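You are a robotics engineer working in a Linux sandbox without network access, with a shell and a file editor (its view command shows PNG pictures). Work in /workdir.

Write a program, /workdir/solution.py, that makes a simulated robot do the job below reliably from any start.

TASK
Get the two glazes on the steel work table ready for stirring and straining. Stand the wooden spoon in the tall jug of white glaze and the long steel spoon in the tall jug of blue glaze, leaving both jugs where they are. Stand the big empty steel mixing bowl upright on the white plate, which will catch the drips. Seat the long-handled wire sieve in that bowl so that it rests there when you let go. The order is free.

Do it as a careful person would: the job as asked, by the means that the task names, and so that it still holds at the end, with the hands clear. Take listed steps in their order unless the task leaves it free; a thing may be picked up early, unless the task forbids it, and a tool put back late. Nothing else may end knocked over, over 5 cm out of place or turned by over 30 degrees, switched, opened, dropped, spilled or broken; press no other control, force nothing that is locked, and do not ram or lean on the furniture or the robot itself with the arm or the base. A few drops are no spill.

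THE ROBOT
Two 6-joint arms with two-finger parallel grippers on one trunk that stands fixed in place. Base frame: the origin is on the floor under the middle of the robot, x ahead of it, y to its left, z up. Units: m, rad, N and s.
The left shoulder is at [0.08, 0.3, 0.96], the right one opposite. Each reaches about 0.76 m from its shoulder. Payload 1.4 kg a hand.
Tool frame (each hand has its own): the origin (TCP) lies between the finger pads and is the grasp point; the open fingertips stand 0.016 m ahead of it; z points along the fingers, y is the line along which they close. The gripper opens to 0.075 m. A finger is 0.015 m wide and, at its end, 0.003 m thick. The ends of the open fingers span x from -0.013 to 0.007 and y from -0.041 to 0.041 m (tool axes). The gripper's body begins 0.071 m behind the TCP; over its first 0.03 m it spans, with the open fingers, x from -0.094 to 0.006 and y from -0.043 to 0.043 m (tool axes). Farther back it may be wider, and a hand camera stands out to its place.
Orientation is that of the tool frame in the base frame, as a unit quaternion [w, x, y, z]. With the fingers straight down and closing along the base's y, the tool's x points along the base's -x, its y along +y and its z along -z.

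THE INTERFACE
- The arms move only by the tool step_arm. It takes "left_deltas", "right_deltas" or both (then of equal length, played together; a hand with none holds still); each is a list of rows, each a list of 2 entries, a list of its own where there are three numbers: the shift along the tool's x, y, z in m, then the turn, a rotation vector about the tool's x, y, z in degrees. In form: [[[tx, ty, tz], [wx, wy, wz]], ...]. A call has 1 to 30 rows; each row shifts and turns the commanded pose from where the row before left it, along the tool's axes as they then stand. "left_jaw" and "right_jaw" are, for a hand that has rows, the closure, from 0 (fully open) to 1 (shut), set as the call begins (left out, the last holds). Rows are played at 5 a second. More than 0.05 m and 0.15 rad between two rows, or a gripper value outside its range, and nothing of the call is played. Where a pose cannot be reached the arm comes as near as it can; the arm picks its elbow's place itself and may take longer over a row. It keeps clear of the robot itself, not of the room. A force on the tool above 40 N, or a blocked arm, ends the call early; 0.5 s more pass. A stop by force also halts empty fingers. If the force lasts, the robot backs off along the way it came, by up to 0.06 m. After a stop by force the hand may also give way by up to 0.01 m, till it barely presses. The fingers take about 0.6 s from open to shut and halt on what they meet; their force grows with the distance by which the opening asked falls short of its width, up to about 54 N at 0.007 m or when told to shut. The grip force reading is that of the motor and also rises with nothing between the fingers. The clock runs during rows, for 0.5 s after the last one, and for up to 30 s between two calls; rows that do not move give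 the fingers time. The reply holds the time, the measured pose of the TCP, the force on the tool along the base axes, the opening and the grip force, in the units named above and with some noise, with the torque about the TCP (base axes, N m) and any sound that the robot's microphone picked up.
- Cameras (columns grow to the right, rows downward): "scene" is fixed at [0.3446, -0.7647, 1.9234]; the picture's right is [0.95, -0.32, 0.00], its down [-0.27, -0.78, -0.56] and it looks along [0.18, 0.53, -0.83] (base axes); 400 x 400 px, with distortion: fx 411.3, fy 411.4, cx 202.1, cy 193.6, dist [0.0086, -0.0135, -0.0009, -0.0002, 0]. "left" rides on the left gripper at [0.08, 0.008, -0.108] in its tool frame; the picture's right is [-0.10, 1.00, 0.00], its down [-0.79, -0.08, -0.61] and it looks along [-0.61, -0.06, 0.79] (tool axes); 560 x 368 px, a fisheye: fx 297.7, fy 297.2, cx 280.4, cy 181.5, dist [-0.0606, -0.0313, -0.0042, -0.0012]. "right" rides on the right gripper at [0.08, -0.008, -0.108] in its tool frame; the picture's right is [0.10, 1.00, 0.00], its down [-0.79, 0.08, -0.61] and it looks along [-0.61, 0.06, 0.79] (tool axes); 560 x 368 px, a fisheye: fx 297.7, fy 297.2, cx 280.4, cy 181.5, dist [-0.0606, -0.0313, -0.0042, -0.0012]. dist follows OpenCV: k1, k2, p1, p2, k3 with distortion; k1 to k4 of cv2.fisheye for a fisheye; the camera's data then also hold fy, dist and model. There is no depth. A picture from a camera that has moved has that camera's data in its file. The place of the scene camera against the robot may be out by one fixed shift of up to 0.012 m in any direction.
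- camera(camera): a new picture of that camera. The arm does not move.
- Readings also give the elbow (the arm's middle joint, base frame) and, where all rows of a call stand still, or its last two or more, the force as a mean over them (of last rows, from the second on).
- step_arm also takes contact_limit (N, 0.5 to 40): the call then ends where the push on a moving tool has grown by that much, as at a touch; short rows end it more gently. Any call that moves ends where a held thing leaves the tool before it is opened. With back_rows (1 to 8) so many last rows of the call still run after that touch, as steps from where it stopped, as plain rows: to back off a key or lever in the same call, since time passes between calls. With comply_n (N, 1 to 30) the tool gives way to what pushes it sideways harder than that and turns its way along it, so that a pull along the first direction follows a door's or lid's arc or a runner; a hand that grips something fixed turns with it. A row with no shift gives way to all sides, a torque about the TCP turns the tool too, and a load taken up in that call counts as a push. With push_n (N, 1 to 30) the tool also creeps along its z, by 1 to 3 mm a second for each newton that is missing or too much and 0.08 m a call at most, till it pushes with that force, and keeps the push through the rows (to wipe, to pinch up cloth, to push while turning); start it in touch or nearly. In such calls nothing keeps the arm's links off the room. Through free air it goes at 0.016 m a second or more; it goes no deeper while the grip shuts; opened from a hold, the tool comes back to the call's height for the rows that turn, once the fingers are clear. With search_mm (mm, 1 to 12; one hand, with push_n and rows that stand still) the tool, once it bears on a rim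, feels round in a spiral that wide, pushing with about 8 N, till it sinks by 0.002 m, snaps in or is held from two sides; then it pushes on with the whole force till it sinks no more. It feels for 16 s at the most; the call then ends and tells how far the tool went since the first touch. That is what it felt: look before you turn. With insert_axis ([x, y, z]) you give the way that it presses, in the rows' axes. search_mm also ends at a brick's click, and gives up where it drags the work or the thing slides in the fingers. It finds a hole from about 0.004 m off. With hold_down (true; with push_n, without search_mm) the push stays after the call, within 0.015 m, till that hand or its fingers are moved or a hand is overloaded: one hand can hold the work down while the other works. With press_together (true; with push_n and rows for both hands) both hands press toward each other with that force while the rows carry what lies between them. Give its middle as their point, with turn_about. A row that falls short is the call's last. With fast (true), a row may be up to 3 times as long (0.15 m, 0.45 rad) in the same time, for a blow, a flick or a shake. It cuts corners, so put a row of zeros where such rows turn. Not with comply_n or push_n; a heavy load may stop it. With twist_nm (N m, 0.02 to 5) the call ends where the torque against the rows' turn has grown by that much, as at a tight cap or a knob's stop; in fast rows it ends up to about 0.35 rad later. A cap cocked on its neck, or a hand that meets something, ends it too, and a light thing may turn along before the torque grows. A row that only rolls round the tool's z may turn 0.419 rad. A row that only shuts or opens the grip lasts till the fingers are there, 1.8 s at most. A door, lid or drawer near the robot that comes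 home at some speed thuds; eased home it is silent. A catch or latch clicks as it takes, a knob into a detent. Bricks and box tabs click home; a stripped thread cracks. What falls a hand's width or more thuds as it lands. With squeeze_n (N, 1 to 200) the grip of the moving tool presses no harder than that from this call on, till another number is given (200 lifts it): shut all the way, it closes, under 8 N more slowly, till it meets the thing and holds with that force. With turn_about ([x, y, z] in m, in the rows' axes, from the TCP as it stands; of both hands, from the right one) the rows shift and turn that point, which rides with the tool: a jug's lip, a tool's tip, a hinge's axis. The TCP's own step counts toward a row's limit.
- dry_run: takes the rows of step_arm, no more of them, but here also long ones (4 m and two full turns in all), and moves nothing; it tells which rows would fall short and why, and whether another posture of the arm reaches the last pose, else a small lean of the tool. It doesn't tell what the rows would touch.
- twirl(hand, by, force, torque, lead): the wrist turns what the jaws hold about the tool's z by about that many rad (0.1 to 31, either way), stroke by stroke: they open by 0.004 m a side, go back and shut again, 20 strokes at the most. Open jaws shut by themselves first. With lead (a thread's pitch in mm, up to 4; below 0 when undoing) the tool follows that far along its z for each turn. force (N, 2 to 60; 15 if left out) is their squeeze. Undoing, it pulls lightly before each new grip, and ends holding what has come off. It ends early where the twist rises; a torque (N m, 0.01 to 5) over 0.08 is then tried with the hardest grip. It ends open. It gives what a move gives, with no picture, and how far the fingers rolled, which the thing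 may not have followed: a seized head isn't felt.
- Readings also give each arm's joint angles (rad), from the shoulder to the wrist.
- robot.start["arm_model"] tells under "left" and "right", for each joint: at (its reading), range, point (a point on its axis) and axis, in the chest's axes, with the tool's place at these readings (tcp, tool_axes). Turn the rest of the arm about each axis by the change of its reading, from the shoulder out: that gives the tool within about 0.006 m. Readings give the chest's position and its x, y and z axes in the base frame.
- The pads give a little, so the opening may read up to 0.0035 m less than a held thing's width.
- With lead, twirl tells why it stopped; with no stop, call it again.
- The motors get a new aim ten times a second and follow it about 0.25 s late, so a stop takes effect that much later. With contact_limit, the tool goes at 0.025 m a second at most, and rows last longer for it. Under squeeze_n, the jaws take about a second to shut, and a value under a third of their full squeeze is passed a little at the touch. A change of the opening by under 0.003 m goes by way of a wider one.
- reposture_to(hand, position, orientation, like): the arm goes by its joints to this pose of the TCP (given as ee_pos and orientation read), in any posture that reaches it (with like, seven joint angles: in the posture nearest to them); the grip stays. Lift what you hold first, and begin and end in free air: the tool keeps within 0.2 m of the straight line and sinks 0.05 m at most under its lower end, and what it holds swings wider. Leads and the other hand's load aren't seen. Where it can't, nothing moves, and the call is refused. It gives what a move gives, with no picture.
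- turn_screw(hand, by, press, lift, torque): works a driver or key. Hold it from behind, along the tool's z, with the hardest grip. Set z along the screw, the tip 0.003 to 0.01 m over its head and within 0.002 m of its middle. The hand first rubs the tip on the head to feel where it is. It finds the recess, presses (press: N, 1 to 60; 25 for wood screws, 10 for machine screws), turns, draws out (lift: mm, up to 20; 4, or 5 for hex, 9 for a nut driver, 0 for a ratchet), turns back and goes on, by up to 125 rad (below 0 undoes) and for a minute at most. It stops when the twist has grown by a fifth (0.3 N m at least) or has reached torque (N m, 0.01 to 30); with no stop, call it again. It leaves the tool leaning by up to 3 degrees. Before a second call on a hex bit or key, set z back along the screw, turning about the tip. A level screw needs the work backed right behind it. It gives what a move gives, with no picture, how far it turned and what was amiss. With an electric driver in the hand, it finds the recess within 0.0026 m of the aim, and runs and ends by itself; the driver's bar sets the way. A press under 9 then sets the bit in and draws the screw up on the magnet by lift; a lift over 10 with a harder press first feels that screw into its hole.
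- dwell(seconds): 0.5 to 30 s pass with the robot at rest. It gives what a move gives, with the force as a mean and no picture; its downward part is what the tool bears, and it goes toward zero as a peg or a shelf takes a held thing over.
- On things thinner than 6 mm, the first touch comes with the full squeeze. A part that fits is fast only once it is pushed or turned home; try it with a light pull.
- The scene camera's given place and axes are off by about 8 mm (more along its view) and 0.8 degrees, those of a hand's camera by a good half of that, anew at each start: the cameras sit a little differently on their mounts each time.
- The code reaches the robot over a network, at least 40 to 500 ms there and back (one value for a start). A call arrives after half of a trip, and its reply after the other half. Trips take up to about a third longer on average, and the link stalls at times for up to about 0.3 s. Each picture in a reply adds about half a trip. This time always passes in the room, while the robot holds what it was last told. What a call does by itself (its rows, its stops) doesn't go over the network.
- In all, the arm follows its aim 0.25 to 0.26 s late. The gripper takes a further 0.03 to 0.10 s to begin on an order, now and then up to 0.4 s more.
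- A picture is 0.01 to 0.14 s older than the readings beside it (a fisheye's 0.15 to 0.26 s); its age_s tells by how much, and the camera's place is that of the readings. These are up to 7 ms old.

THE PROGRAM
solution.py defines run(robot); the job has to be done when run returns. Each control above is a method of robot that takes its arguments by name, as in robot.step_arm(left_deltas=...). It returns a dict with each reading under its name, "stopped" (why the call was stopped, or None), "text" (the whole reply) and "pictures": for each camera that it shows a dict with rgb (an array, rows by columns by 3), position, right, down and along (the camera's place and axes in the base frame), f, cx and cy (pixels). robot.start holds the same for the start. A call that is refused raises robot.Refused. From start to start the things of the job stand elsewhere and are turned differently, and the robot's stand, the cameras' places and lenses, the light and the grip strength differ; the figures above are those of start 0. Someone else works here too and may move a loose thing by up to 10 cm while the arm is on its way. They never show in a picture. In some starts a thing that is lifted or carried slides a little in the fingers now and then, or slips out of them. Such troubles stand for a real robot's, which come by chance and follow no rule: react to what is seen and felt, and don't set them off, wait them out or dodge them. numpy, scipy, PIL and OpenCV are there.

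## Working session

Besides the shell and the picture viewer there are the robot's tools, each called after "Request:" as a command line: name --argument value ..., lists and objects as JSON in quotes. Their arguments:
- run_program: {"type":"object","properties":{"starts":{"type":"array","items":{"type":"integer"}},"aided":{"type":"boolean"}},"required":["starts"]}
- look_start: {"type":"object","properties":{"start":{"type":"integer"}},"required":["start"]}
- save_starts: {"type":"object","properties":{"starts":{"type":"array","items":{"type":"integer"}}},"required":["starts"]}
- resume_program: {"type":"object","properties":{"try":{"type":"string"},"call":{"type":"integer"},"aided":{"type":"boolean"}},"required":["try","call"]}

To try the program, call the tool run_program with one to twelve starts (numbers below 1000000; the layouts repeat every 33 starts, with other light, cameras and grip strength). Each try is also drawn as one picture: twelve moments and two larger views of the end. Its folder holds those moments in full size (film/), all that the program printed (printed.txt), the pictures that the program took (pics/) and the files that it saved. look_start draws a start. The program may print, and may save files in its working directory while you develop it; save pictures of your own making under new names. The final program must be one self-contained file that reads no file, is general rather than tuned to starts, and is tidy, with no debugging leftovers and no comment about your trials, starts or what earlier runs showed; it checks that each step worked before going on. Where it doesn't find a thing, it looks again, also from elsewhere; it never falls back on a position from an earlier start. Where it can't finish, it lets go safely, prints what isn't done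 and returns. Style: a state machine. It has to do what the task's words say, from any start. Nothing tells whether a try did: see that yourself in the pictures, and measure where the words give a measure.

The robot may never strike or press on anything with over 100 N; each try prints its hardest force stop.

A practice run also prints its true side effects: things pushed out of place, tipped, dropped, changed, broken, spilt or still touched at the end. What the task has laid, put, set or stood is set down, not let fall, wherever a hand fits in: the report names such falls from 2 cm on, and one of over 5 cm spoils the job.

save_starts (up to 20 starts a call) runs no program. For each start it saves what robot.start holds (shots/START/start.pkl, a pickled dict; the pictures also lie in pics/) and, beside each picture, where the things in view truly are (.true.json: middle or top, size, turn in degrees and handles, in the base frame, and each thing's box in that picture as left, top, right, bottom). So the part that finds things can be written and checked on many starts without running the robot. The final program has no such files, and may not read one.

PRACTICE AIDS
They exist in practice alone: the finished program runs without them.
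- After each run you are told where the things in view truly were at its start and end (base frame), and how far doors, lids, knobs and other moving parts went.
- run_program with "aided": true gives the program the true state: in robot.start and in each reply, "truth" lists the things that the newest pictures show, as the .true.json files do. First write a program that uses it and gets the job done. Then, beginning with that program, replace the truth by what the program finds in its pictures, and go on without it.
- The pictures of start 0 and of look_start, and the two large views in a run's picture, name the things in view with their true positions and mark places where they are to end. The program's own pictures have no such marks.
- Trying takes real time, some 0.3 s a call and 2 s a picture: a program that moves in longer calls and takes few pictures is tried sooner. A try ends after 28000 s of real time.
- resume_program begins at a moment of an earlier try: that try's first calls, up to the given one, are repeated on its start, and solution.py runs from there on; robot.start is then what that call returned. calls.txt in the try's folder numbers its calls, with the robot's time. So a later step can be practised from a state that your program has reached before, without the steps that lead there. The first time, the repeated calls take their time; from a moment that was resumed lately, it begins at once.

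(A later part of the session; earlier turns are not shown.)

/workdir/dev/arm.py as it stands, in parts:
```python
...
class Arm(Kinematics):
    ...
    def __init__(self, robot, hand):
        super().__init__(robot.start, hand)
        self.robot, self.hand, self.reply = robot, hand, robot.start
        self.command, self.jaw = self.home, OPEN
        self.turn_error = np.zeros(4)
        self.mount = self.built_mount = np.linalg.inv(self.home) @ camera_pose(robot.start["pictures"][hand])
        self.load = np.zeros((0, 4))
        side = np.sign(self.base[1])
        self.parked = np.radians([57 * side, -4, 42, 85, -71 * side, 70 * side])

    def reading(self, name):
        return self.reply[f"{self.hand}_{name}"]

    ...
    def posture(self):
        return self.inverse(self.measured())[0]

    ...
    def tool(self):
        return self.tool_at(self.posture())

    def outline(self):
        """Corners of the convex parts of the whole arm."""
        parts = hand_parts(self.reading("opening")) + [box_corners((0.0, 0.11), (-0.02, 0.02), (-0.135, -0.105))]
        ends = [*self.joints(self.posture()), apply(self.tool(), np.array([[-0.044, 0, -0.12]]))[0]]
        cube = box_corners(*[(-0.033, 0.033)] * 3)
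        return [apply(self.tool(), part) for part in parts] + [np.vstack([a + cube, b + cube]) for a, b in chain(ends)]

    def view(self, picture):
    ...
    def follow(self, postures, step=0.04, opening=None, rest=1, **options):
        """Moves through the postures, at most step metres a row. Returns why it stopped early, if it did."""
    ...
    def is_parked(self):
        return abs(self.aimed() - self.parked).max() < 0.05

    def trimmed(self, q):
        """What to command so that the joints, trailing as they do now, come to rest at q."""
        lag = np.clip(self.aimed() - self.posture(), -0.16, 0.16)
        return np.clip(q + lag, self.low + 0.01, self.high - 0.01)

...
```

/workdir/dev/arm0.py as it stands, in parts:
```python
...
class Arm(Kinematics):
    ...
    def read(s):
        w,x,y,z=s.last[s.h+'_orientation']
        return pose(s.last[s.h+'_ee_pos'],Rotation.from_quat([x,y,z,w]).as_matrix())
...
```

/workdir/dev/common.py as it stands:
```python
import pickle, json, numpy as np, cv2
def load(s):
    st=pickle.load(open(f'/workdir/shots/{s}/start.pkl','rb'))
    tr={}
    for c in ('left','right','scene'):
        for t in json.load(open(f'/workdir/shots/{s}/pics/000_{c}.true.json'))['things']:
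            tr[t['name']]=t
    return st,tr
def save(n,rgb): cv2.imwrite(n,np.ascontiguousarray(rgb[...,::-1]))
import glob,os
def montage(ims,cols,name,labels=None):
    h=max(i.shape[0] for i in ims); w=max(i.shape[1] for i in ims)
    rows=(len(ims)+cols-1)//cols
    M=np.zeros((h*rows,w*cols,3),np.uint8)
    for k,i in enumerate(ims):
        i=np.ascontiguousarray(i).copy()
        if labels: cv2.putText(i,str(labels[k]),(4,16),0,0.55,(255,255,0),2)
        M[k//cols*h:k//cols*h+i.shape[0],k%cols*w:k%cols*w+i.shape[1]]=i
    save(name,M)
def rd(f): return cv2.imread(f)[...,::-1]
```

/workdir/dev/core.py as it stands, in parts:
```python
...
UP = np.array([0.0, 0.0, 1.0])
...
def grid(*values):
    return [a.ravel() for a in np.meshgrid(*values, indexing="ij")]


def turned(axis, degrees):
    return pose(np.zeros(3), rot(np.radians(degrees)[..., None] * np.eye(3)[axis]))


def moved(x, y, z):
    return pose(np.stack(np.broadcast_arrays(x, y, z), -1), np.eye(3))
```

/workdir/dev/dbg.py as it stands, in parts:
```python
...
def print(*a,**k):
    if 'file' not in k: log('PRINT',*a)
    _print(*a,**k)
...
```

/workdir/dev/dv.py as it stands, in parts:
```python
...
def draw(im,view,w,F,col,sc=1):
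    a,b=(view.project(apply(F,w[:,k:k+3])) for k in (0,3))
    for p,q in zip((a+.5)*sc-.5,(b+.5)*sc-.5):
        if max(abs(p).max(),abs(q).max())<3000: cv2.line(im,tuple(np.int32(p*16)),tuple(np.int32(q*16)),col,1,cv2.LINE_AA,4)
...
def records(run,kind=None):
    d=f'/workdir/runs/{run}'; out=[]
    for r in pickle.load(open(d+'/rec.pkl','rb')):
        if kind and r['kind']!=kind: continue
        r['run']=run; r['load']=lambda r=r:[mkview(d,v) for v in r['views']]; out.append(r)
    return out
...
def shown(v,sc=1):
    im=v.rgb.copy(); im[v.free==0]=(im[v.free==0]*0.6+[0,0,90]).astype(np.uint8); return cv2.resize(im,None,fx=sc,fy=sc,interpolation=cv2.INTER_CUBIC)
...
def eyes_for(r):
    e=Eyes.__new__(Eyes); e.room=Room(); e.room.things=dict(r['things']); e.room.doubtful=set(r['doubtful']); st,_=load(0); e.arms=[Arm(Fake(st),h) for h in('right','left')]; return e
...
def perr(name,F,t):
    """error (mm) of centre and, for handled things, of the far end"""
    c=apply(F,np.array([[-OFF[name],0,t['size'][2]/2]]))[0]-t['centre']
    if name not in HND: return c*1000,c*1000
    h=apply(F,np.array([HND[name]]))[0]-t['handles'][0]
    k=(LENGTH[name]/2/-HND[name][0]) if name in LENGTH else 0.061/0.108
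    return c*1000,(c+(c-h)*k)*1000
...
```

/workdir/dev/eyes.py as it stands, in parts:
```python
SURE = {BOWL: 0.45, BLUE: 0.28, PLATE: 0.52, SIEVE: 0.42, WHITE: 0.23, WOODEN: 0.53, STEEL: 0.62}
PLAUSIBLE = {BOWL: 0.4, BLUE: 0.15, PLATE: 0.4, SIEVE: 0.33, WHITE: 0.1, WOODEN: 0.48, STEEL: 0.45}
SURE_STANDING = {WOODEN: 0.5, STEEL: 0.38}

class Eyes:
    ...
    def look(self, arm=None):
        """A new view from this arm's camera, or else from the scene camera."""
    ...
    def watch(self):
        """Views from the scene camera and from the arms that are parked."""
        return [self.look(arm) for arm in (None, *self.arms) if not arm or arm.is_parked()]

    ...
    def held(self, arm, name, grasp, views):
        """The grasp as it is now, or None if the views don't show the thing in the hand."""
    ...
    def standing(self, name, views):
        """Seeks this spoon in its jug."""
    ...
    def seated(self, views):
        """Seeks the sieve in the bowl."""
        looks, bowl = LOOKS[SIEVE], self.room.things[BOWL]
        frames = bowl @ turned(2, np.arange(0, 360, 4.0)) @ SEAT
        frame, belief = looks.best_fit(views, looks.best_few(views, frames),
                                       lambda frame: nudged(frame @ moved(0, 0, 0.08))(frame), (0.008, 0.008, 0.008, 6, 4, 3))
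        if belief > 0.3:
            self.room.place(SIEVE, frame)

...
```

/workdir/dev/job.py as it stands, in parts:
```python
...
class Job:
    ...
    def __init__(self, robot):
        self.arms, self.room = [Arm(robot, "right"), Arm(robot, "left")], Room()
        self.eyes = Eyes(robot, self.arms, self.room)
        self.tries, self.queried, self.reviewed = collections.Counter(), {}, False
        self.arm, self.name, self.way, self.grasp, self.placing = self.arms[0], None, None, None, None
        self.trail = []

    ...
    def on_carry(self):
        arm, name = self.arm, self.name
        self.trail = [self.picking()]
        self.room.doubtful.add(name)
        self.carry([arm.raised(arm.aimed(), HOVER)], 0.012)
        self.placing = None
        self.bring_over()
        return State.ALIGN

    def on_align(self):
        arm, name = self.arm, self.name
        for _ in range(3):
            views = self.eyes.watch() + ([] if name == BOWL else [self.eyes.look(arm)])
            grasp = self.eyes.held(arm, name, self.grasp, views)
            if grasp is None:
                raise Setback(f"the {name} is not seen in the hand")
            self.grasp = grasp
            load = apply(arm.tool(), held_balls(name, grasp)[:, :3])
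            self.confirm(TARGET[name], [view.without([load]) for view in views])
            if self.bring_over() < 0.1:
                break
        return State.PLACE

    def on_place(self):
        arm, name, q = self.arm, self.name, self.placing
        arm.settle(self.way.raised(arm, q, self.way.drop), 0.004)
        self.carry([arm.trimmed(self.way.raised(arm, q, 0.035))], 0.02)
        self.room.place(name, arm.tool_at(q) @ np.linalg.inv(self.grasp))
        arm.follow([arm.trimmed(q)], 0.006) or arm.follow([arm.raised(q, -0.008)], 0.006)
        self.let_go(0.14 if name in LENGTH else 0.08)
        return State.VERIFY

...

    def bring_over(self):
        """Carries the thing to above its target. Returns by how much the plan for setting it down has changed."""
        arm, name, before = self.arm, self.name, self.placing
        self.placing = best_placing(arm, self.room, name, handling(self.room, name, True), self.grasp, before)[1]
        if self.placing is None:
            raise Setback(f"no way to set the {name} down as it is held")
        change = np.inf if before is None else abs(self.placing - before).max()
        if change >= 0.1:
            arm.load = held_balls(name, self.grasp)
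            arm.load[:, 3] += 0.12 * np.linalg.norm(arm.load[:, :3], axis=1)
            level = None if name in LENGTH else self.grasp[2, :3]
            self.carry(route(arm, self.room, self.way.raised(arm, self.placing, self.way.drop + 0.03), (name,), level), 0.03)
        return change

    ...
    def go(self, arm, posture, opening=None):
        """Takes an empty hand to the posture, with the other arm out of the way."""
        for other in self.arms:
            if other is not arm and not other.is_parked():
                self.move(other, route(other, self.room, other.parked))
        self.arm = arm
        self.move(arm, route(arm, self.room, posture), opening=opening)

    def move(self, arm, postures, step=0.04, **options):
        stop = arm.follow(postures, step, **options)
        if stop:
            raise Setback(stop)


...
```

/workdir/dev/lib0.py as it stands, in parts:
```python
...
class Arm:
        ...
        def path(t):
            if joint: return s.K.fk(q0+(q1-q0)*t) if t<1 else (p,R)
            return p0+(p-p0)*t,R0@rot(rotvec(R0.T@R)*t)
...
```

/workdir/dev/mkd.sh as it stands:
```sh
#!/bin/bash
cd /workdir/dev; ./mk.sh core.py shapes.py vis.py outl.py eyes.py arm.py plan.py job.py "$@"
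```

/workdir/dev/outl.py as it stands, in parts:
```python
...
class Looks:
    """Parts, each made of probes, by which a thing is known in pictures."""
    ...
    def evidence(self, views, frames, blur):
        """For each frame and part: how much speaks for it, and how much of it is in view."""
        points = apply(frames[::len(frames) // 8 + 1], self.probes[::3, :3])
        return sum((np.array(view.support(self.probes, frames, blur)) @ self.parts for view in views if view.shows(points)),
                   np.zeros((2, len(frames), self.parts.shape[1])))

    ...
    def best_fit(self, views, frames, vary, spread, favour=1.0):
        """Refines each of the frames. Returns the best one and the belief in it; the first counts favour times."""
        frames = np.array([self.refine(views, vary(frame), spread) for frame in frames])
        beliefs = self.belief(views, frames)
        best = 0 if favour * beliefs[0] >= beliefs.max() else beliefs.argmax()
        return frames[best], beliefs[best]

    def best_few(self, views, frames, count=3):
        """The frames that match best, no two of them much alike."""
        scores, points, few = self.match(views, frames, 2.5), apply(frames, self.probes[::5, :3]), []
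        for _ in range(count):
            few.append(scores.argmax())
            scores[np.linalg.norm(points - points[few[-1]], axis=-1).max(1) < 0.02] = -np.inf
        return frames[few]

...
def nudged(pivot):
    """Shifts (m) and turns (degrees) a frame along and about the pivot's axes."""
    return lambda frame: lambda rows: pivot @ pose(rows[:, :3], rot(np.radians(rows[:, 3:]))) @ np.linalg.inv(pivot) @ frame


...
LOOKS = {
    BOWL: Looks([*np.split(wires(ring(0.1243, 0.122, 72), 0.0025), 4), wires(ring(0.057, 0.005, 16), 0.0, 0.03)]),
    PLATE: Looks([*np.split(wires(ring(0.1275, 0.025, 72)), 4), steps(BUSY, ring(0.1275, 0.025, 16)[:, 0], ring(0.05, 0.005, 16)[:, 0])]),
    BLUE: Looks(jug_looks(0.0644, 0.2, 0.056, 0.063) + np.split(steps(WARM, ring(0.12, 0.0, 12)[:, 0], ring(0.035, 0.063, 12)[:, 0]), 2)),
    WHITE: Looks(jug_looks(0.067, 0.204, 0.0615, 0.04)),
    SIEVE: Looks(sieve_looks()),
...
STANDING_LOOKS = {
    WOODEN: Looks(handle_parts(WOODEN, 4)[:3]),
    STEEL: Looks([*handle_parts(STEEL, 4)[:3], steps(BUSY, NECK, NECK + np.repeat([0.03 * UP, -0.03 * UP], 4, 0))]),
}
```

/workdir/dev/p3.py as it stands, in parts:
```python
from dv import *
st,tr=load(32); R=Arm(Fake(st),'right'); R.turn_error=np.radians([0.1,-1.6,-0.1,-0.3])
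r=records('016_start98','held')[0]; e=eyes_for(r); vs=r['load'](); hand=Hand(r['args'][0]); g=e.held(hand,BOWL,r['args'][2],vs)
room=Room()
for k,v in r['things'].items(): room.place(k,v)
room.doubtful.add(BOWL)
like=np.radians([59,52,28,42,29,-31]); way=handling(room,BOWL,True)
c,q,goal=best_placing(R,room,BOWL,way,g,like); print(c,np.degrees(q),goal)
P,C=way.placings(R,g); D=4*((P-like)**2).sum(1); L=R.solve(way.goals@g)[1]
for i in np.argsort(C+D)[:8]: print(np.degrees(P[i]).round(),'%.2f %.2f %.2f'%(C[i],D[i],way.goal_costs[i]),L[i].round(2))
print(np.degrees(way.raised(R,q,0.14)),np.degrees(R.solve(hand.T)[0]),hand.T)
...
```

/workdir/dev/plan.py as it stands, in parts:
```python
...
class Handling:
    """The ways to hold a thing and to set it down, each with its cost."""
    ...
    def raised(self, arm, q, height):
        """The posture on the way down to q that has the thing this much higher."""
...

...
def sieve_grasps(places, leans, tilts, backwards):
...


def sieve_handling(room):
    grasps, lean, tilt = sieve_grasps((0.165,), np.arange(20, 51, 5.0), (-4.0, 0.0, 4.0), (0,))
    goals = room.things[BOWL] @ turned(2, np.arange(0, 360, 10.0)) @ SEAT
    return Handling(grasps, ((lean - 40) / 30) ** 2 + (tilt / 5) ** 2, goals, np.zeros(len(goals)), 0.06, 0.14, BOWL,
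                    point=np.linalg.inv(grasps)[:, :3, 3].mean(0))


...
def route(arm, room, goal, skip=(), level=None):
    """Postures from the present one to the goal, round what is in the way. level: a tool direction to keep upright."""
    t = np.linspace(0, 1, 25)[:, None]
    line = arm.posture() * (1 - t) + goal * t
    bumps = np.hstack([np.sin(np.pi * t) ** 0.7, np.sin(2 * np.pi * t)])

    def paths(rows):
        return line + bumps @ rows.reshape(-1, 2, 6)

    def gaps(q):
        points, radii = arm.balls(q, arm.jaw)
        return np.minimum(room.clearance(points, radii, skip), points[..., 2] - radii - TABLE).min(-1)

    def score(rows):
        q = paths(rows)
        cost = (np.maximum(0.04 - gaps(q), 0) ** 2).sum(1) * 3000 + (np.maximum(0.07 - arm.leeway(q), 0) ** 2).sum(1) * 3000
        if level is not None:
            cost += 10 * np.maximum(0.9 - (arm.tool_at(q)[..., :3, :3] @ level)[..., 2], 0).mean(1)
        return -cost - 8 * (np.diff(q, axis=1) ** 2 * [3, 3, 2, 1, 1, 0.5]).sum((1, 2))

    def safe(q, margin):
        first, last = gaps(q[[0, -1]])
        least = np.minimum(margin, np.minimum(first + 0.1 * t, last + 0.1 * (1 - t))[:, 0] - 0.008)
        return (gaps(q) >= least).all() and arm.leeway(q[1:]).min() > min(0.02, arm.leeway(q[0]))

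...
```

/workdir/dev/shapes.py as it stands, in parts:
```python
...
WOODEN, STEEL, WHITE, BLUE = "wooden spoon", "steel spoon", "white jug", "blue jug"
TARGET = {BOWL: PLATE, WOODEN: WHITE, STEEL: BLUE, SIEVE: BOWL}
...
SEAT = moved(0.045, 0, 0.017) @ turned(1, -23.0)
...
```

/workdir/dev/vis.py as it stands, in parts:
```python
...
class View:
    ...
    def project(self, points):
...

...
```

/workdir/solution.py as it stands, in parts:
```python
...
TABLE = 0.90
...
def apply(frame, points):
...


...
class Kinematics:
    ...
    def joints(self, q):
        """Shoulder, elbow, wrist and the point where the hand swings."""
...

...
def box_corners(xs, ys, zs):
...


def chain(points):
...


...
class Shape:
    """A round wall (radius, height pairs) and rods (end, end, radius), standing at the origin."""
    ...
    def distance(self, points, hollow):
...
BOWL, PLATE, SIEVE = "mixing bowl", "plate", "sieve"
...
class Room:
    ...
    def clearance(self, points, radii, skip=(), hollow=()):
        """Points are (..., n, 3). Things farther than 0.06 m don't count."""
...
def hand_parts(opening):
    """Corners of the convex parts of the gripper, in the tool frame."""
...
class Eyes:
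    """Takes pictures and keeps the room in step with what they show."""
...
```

```bash
cd /workdir/dev; export OMP_NUM_THREADS=1; ls -l --time-style=full-iso ../runs/016*/log.txt ../runs/016*/solution.py | awk '{print $7,$9}'; for r in ../runs/016*; do ls $r/pics/*.png | wc -l; done
python - <<'E'
def sub(f,a,b):
    s=open(f).read(); assert s.count(a)==1,(f,a,s.count(a)); open(f,'w').write(s.replace(a,b))
sub('plan.py','''    bumps = np.hstack([np.sin(np.pi * t) ** 0.7, np.sin(2 * np.pi * t)])
''','''    bumps = np.hstack([np.sin(np.pi * t) ** 0.7, np.sin(2 * np.pi * t)])
    rods = arm.other.rods()
''')
sub('plan.py','''        return np.minimum(room.clearance(points, radii, skip), points[..., 2] - radii - TABLE).min(-1)
''','''        beside = rods.distance(points[..., ::4, :].reshape(-1, 3), False).reshape(*q.shape[:-1], -1) - radii[::4]
        return np.minimum(np.minimum(room.clearance(points, radii, skip), points[..., 2] - radii - TABLE).min(-1), beside.min(-1))

    first, last = gaps(line[[0, -1]])
    widening = min(0.08 * np.linalg.norm(goal - line[0]), 0.1)
    wanted = np.minimum(0.04, np.minimum(first + widening * t, last + widening * (1 - t))[:, 0])
''')
sub('plan.py','np.maximum(0.04 - gaps(q), 0)','np.maximum(wanted - gaps(q), 0)')
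sub('plan.py','''        first, last = gaps(q[[0, -1]])
        least = np.minimum(margin, np.minimum(first + 0.1 * t, last + 0.1 * (1 - t))[:, 0] - 0.008)
        return (gaps(q) >= least).all() and''','''        return (gaps(q) >= np.minimum(margin, wanted - 0.008)).all() and''')
sub('arm.py','''    def outline(self):
        """Corners of the convex parts of the whole arm."""
        parts = hand_parts(self.reading("opening")) + [box_corners((0.0, 0.11), (-0.02, 0.02), (-0.135, -0.105))]
        ends = [*self.joints(self.posture()), apply(self.tool(), np.array([[-0.044, 0, -0.12]]))[0]]
        cube = box_corners(*[(-0.033, 0.033)] * 3)
        return [apply(self.tool(), part) for part in parts] + [np.vstack([a + cube, b + cube]) for a, b in chain(ends)]
''','''    def limbs(self):
        """The ends of the arm's links, from the shoulder to the back of the gripper."""
        return chain([*self.joints(self.posture()), apply(self.tool(), np.array([[-0.044, 0, -0.12]]))[0]])

    def outline(self):
        """Corners of the convex parts of the whole arm."""
        parts = hand_parts(self.reading("opening")) + [box_corners((0.0, 0.11), (-0.02, 0.02), (-0.135, -0.105))]
        cube = box_corners(*[(-0.033, 0.033)] * 3)
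        return [apply(self.tool(), part) for part in parts] + [np.vstack([a + cube, b + cube]) for a, b in self.limbs()]

    def rods(self):
        """The arm as an obstacle to the other one."""
        hand = apply(self.tool(), np.array([[0.07, 0, -0.12], [-0.044, 0, -0.1], [0, 0, -0.03]]))
        return Shape(rods=[(a, b, 0.06) for a, b in (*self.limbs(), *chain(hand))])
''')
sub('arm.py','self.robot, self.hand, self.reply = robot, hand, robot.start','self.robot, self.hand, self.reply, self.other = robot, hand, robot.start, None')
sub('job.py','''        self.eyes = Eyes(''','''        self.arms[0].other, self.arms[1].other = self.arms[::-1]
        self.eyes = Eyes(''')
sub('job.py','''        for other in self.arms:
            if other is not arm and not other.is_parked():
                self.move(other, route(other, self.room, other.parked))
''','''        if not arm.other.is_parked():
            self.move(arm.other, route(arm.other, self.room, arm.other.parked))
''')
sub('job.py','''        arm.follow([arm.trimmed(q)], 0.006) or arm.follow([arm.raised(q, -0.008)], 0.006)
''','''        if not arm.follow([arm.trimmed(q)], 0.006) and name != SIEVE:
            arm.follow([arm.raised(q, -0.008)], 0.006)
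''')
sub('plan.py','''    grasps, lean, tilt = sieve_grasps((0.165,), np.arange(20, 51, 5.0), (-4.0, 0.0, 4.0), (0,))
''','''    grasps, lean, tilt = sieve_grasps((0.145, 0.165), np.arange(20, 51, 5.0), (-4.0, 0.0, 4.0), (0,))
    costs = ((lean - 40) / 30) ** 2 + (tilt / 5) ** 2 + 25 * (grasps[:, 0, 3] - 0.145)
''')
sub('plan.py','''    return Handling(grasps, ((lean - 40) / 30) ** 2 + (tilt / 5) ** 2, goals, np.zeros(len(goals)), 0.06, 0.14, BOWL,
                    point=np.linalg.inv(grasps)[:, :3, 3].mean(0))''','''    return Handling(grasps, costs, goals, np.zeros(len(goals)), 0.06, 0.14, BOWL, point=np.linalg.inv(grasps)[:, :3, 3].mean(0))''')
E
sed -i 's/^R.posture=.*/&; L=Arm(Fake(st),"left"); L.posture=lambda:L.parked; R.other=L/' p3.py; python p3.py | tail -12; python p1.py 0 2 5 27 32 13 23 | grep sieve
```

```text
22:29:24.593604998 ../runs/016_start41/log.txt
22:14:45.353848957 ../runs/016_start41/solution.py
22:28:27.919561025 ../runs/016_start93/log.txt
22:14:45.234098622 ../runs/016_start93/solution.py
22:31:15.763568104 ../runs/016_start95/log.txt
22:14:45.369936039 ../runs/016_start95/solution.py
22:32:59.106531370 ../runs/016_start98/log.txt
22:14:45.144412487 ../runs/016_start98/solution.py
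119
114
153
134
[ 60.  40.  29.  47.  29. -29.] [0.32 0.26 1.12]
[ 60.  40.  28.  48.  28. -30.] [0.32 0.26 1.12]
[ 60.  40.  27.  48.  28. -31.] [0.32 0.26 1.12]
[ 60.  40.  26.  48.  27. -31.] [0.32 0.26 1.13]
[ 60.  41.  25.  49.  27. -32.] [0.32 0.26 1.13]
[ 61.  41.  25.  49.  27. -33.] [0.32 0.27 1.13]
[ 61.  41.  24.  50.  26. -34.] [0.32 0.27 1.14]
[ 61.  41.  23.  50.  26. -34.] [0.32 0.27 1.14]
[ 61.  42.  22.  50.  25. -35.] [0.32 0.27 1.14]
[ 61.  42.  21.  51.  25. -36.] [0.32 0.27 1.14]
[ 62.  42.  20.  51.  24. -37.] [0.32 0.27 1.15]
[ 62.  42.  20.  51.  24. -37.] [0.32 0.27 1.15]
0 sieve TURN 1.36 0.82 [0.48 0.42] 95.0 [200.   0.  59.] [ 0.41 -0.16 -0.9 ] -0.9 [ 37.  44.  36.  79.  15. -57.] [  37.   14.   79.   82.   26. -104.] [0.48 0.42] 140.0 0.6s
0 sieve  0.50 0.00 [0.48 0.42] 140.0 [165.   0.  62.] [-0.72 -0.   -0.69] 0.7 [ 51.  21.  74.  86. -46.  91.] [ -3.   4.  72.  85. -14.  35.] [0.48 0.19] 140.0 0.1s
2 sieve  0.50 0.00 [0.48 0.56] -172.0 [165.   0.  62.] [-0.72 -0.   -0.69] 0.7 [ 54.  -6. 108.  42. -31.  36.] [  2.  -1.  77.  84. -12.  30.] [0.48 0.23] 150.0 0.1s
5 sieve  0.50 0.00 [0.63 0.5 ] 178.0 [165.   0.  62.] [-0.72 -0.   -0.69] 0.7 [ 34.  15.  86.  39. -25.  27.] [-7. 10. 65. 83. -9. 21.] [0.53 0.18] 150.0 0.1s
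27 sieve  0.50 0.00 [0.54 0.44] -180.0 [165.   0.  62.] [-0.72 -0.   -0.69] 0.7 [ 32. -11. 113.  36. -22.  23.] [ -8.  -1.  77.  87. -15.  40.] [0.44 0.14] 130.0 0.1s
32 sieve  0.53 0.00 [0.54 0.64] -180.0 [165.   0.  62.] [-0.78 -0.   -0.63] 0.6 [ 58.  20.  80.  46. -41.  45.] [ 28.  -8.  84.  88. -23.  54.] [0.43 0.33] 150.0 0.1s
13 sieve TURN 0.88 0.60 [0.48 0.59] -91.0 [200.   0.  59.] [ 0.07  0.17 -0.98] 1.0 [ 20.  31.  57.  84.  -7. -69.] [ 29.  22.  71.  86. -11. -30.] [0.48 0.59] -121.0 0.6s
13 sieve  0.50 0.00 [0.48 0.59] -121.0 [165.   0.  62.] [-0.72 -0.   -0.69] 0.7 [ 13.  -2. 104.  41.  31. -35.] [  2.  -1.  77.  84. -12.  30.] [0.48 0.23] 150.0 0.2s
23 sieve TURN 3.43 1.95 [0.53 0.43] 89.0 [180.   0.  61.] [ 0.41 -0.31 -0.86] -0.9 [ 35.  48.  31.  71.   8. -56.] [  33.   19.   75.   71.   27. -102.] [0.53 0.43] 134.0 0.5s
23 sieve  1.21 0.00 [0.53 0.43] 134.0 [165.   0.  62.] [-0.66 -0.05 -0.75] 0.8 [ 46.  33.  55.  89. -41.  92.] [-11.   2.  73.  86.  -3.  20.] [0.48 0.18] 150.0 0.2s
```

```bash
cd /workdir/dev; export OMP_NUM_THREADS=1
python - <<'E'
def sub(f,a,b):
    s=open(f).read(); assert s.count(a)==1,(f,a,s.count(a)); open(f,'w').write(s.replace(a,b))
sub('plan.py','''sieve_grasps((0.145, 0.165), np''','''sieve_grasps((0.165,), np''')
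sub('plan.py',''' + 25 * (grasps[:, 0, 3] - 0.145)''','')
sub('job.py','''        self.placing = None
        self.bring_over()
''','''        grasp = self.eyes.held(arm, name, self.grasp, self.views_of_load())
        self.grasp, self.placing = self.grasp if grasp is None else grasp, None
        self.bring_over()
''')
sub('job.py','''            views = self.eyes.watch() + ([] if name == BOWL else [self.eyes.look(arm)])
''','''            views = self.views_of_load()
''')
sub('job.py','''    def bring_over(self):''','''    def views_of_load(self):
        return self.eyes.watch() + ([] if self.name == BOWL else [self.eyes.look(self.arm)])

    def bring_over(self):''')
E
cat > b_seat.py <<'E'
from dv import *
import sys
RUNS=sorted(os.path.basename(d) for d in glob.glob('/workdir/runs/'+sys.argv[1]) if os.path.exists(d+'/rec.pkl'))
def fit(e,views,mode):
    looks, bowl = LOOKS[SIEVE], e.room.things[BOWL]
    if mode==0: frames = looks.best_few(views,bowl @ turned(2, np.arange(0, 360, 4.0)) @ SEAT)
    else:
        yaw,out,up=grid(np.arange(0,360,3.0),(-0.008,0,0.008),(-0.005,0.003,0.011))
        frames = looks.best_few(views,bowl @ turned(2, yaw) @ moved(out,0,up)@ SEAT,4)
    return looks.best_fit(views, frames,lambda frame: nudged(frame @ moved(0, 0, 0.08))(frame), (0.008, 0.008, 0.008, 6, 4, 3))
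for run in RUNS:
    seen=set()
    for r in records(run):
        if not(r['kind']=='seated' or r['kind']=='search' and r['args'][0]==BOWL and r['truth'][BOWL]['centre'][1]>0 and r['truth'][SIEVE]['centre'][2]<0.96) or r['n'] in seen or BOWL not in r['things']: continue
        seen.add(r['n']); vs=r['load'](); e=eyes_for(r); o=f"{run} {r['n']} {r['kind']}"
        for m,v in ((0,vs),(1,vs),(1,[x for x in vs if not(x.fisheye and abs(x.posture[4])>1.0)])):
            F,b=fit(e,v,m); o+=' | %.2f %s'%(b,perr(SIEVE,F,r['truth'][SIEVE])[0].round() if r['kind']=='seated' else '')
        print(o,flush=True)
E
python b_seat.py '01[46]*'
```

```text
014_start37 89 search | 0.24  | 0.25  | 0.25 
014_start37 124 search | 0.18  | 0.23  | 0.23 
014_start37 279 seated | 0.72 [-9.  3.  6.] | 0.72 [-10.   4.   9.] | 0.72 [-10.   4.   9.]
014_start37 295 seated | 0.65 [-6. -4.  5.] | 0.65 [-8. -6.  7.] | 0.65 [-8. -6.  7.]
014_start38 84 search | 0.12  | 0.14  | 0.14 
014_start38 240 seated | 0.63 [-7. -8.  6.] | 0.63 [-8. -8.  8.] | 0.63 [-8. -8.  8.]
014_start38 256 seated | 0.70 [-5. -3. -1.] | 0.71 [-6. -4. -0.] | 0.71 [-6. -4. -0.]
014_start60 84 search | 0.12  | 0.23  | 0.23 
014_start60 259 seated | 0.67 [-8. -1.  8.] | 0.68 [-8. -1.  9.] | 0.68 [-8. -1.  9.]
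014_start60 275 seated | 0.73 [-3. -5.  6.] | 0.74 [-4. -7.  8.] | 0.74 [-4. -7.  8.]
014_start65 82 search | 0.27  | 0.27  | 0.27 
014_start65 411 search | 0.12  | 0.15  | 0.15 
016_start41 87 search | 0.26  | 0.25  | 0.15 
016_start41 258 seated | 0.67 [-8. -3.  8.] | 0.67 [-9. -3. 11.] | 0.73 [-9. -3. 11.]
016_start41 276 seated | 0.57 [2. 9. 2.] | 0.57 [0. 8. 4.] | 0.61 [ 3. 11.  1.]
016_start93 85 search | 0.16  | 0.18  | 0.19 
016_start93 242 seated | 0.63 [-7. -2.  5.] | 0.63 [-7. -2.  6.] | 0.71 [-7. -1.  6.]
016_start93 260 seated | 0.67 [-3. -6.  4.] | 0.67 [-3. -6.  4.] | 0.77 [-2. -6.  4.]
016_start95 107 search | 0.25  | 0.26  | 0.21 
016_start95 300 seated | 0.25 [22. 16.  3.] | 0.62 [-5.  3. 11.] | 0.71 [-3.  3.  8.]
016_start95 314 seated | 0.62 [-4.  3.  8.] | 0.62 [-5.  3. 10.] | 0.70 [-3.  3.  8.]
016_start95 332 seated | 0.59 [-7.  3. 13.] | 0.59 [-7.  2. 14.] | 0.68 [-8.  1. 15.]
016_start98 127 search | 0.31  | 0.29  | 0.24 
016_start98 314 seated | 0.66 [-1.  0.  4.] | 0.66 [-1.  0.  4.] | 0.73 [-1.  0.  5.]
016_start98 332 seated | 0.61 [-1.  1.  4.] | 0.61 [-1. -0.  6.] | 0.66 [-1. -0.  6.]
```

```bash
cd /workdir/dev; export OMP_NUM_THREADS=1; cat > b_stand.py <<'E'
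from dv import *
import sys
bf=Looks.best_fit; last={}
def spy(s,*a,**k): last['r']=bf(s,*a,**k); return last['r']
Looks.best_fit=spy
RUNS=sorted(os.path.basename(d) for d in glob.glob('/workdir/runs/'+sys.argv[1]) if os.path.exists(d+'/rec.pkl'))
name=STEEL if sys.argv[2]=='s' else WOODEN
V={'now':STANDING_LOOKS[name]}
if len(sys.argv)>3: exec(open(sys.argv[3]).read())
res=collections.defaultdict(list)
for run in RUNS:
    seen=set()
    for r in records(run):
        if r['kind'] not in('standing','search') or len(r['views'])<6 or len(r['views'])>13 or r['n'] in seen or TARGET[name] not in r['things']: continue
        t=r['truth'][name]; pos=t['centre'][2]>1.0
        if r['kind']=='search' and (r['args'][0]!=BOWL or r['truth'][BOWL]['centre'][1]<0): continue
        seen.add(r['n']); vs=r['load'](); e=eyes_for(r); o=f"{run} {r['n']} {r['kind']} {str(r['args'][0])[:6]} {'POS' if pos else 'neg'}"
        for k,L in V.items():
            if callable(L): F,b=L(e,name,vs)
            else: STANDING_LOOKS[name]=L; e.standing(name,vs); F,b=last['r']
            o+=' | %.2f'%b
            if pos: o+=' %3.0f'%np.linalg.norm(perr(name,F,t)[0])
            res[k,pos].append(b)
        if '-v' in sys.argv: print(o)
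for k in V: print(k,np.sort(res[k,True]),np.sort(res[k,False])[::-1][:8])
E
python b_stand.py '016*' s & python b_stand.py '016*' w; wait
```

```text
now [0.48 0.53 0.54 0.55 0.56 0.58 0.61 0.61 0.66 0.66 0.67 0.68 0.69 0.73 0.74 0.74 0.77 0.78] [0.27 0.18 0.16 0.16]
now [0.33 0.36 0.38 0.4  0.4  0.42 0.43 0.45 0.45 0.47 0.47 0.48 0.49 0.54] [0.31 0.3  0.29 0.28 0.24 0.22 0.21 0.18]
```

```bash
cd /workdir/dev; export OMP_NUM_THREADS=1; cat > s1.py <<'E'
def mk(sel,L=STANDING_LOOKS[name]):
    def f(e,name,vs):
        STANDING_LOOKS[name]=L
        e.standing(name,[v for v in vs if sel(v,vs)]); return last['r']
    return f
parked=lambda v:v.fisheye and abs(v.posture[4])>1.0
V={'nopark':mk(lambda v,vs:not parked(v)),'otherpark':mk(lambda v,vs:not parked(v) or v.camera!=vs[0].camera),'ownpark':mk(lambda v,vs:not parked(v) or v.camera==vs[0].camera)}
E
python b_stand.py '016*' s s1.py > /tmp/a.txt & python b_stand.py '016*' w s1.py; wait; cat /tmp/a.txt
cat > h6.py <<'E'
from dv import *
import sys
run,n,name=sys.argv[1],int(sys.argv[2]),STEEL
r=[r for r in records(run,'standing') if r['n']==n][0]; e=eyes_for(r); vs=r['load'](); SURE_STANDING[name]=0; e.standing(name,vs); F=e.room.things[name]; ims=[]
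for v in vs:
    im=shown(v,3); draw(im,v,STANDING_LOOKS[name].probes[::2],F,(0,255,0),3); c=np.int32(v.project(F[:3,3]+0.04*UP)*3); im=np.pad(im,((600,600),(600,600),(0,0))); c=np.clip(c,-300,[1900,1300])+600
    ims.append(im[c[1]-200:c[1]+200,c[0]-170:c[0]+170]); a,s=STANDING_LOOKS[name].evidence([v],F[None],1.5)[:,0]; print(v.camera,a/(s+1e-3),s)
ims+=[ims[0]*0]*(-len(ims)%4); cv2.imwrite('/tmp/o.png',np.vstack([np.hstack(ims[i:i+4]) for i in range(0,len(ims),4)])[...,::-1])
E
python h6.py 016_start95 194
```

```text
nopark [0.47 0.52 0.56 0.6  0.63 0.64 0.68 0.73 0.81 0.82 0.84 0.86 0.87 0.88 0.89 0.91 0.92 0.96] [0.46 0.32 0.25 0.23]
otherpark [0.48 0.53 0.55 0.58 0.6  0.6  0.61 0.65 0.73 0.73 0.74 0.76 0.76 0.8  0.82 0.82 0.83 0.84] [0.33 0.21 0.18 0.16]
ownpark [0.53 0.54 0.55 0.56 0.58 0.6  0.6  0.64 0.69 0.69 0.71 0.71 0.78 0.78 0.8  0.82 0.85 0.87] [0.29 0.21 0.19 0.17]
nopark [0.32 0.43 0.44 0.44 0.45 0.48 0.49 0.49 0.5  0.51 0.52 0.52 0.56 0.61] [0.51 0.49 0.47 0.42 0.41 0.39 0.27 0.23]
otherpark [0.35 0.38 0.39 0.41 0.43 0.43 0.46 0.48 0.48 0.48 0.5  0.52 0.52 0.57] [0.43 0.39 0.36 0.35 0.32 0.26 0.18 0.17]
ownpark [0.26 0.35 0.36 0.4  0.45 0.46 0.47 0.48 0.48 0.49 0.49 0.49 0.51 0.58] [0.4  0.36 0.36 0.35 0.33 0.28 0.28 0.27]
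right [0.   0.71 0.7  0.77] [0.   1.89 7.72 8.  ]
right [0.37 0.62 0.56 0.72] [5.19 2.53 1.67 8.  ]
right [ 0.16 -0.43  0.    0.  ] [8.   6.05 0.   0.  ]
right [0.62 0.54 0.75 0.04] [4.84 8.   7.78 8.  ]
right [0.57 0.68 0.59 0.59] [7.55 4.9  3.37 8.  ]
scene [-0.02  0.31 -0.26  0.25] [7.26 7.67 7.09 8.  ]
right [-0.33  0.07  0.49 -0.31] [8.   8.   8.   4.42]
left [0.02 0.67 1.04 0.31] [7.75 8.   8.   8.  ]
```

View /tmp/o.png

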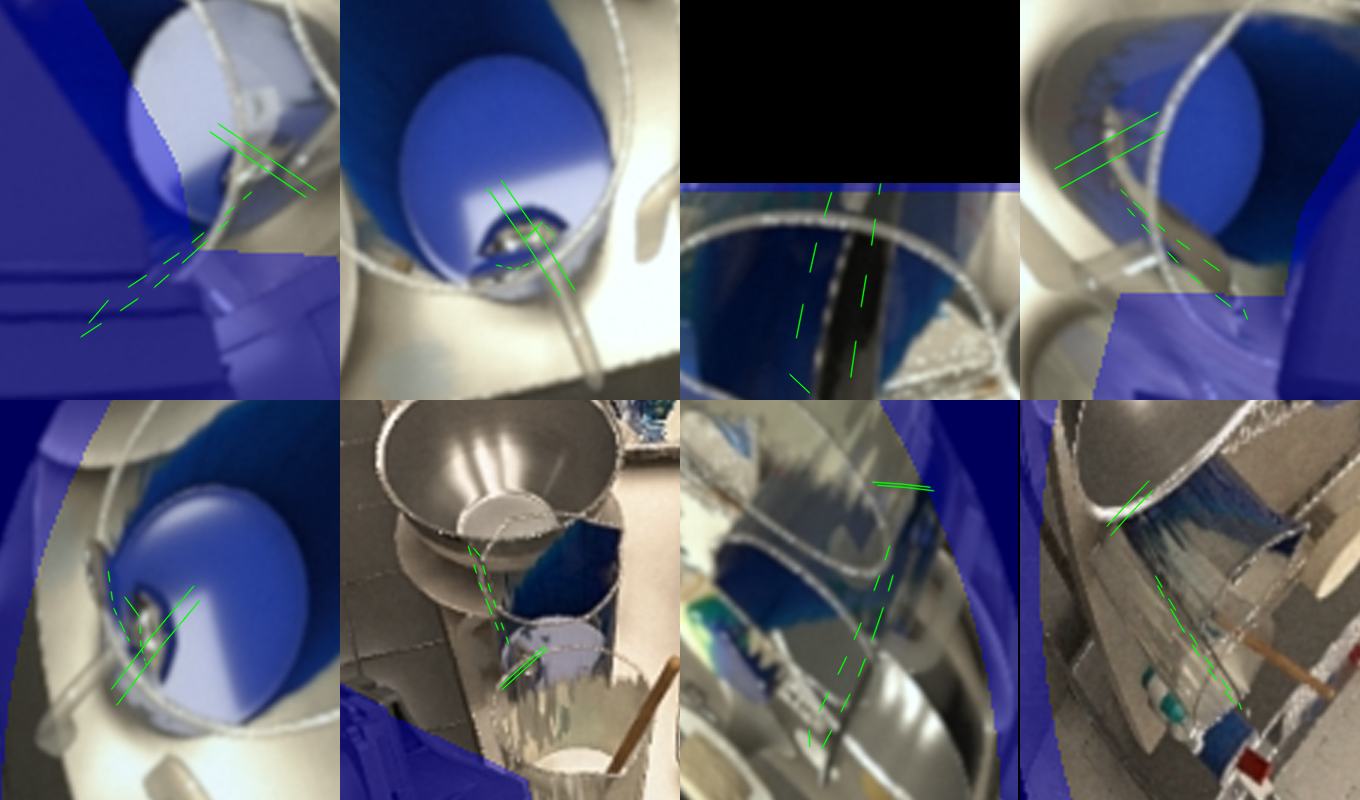

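```bash
cd /workdir/dev; python - <<'E'
def sub(f,a,b):
    s=open(f).read(); assert s.count(a)==1,(f,a,s.count(a)); open(f,'w').write(s.replace(a,b))
sub('eyes.py','{WOODEN: 0.5, STEEL: 0.38}','{WOODEN: 0.38, STEEL: 0.34}')
sub('eyes.py','''        frames = bowl @ turned(2, np.arange(0, 360, 4.0)) @ SEAT
        frame, belief = looks.best_fit(views, looks.best_few(views, frames),''','''        yaw, out, up = grid(np.arange(0, 360, 3.0), (-0.008, 0.0, 0.008), (-0.005, 0.003, 0.011))
        frames = bowl @ turned(2, yaw) @ moved(out, 0, up) @ SEAT
        frame, belief = looks.best_fit(views, looks.best_few(views, frames, 4),''')
sub('eyes.py','if belief > 0.3:','if belief > SURE[SIEVE]:')
E
./mkd.sh dbg.py; python -c "import ast;ast.parse(open('/workdir/solution.py').read())"
```

```text
(no output)
```

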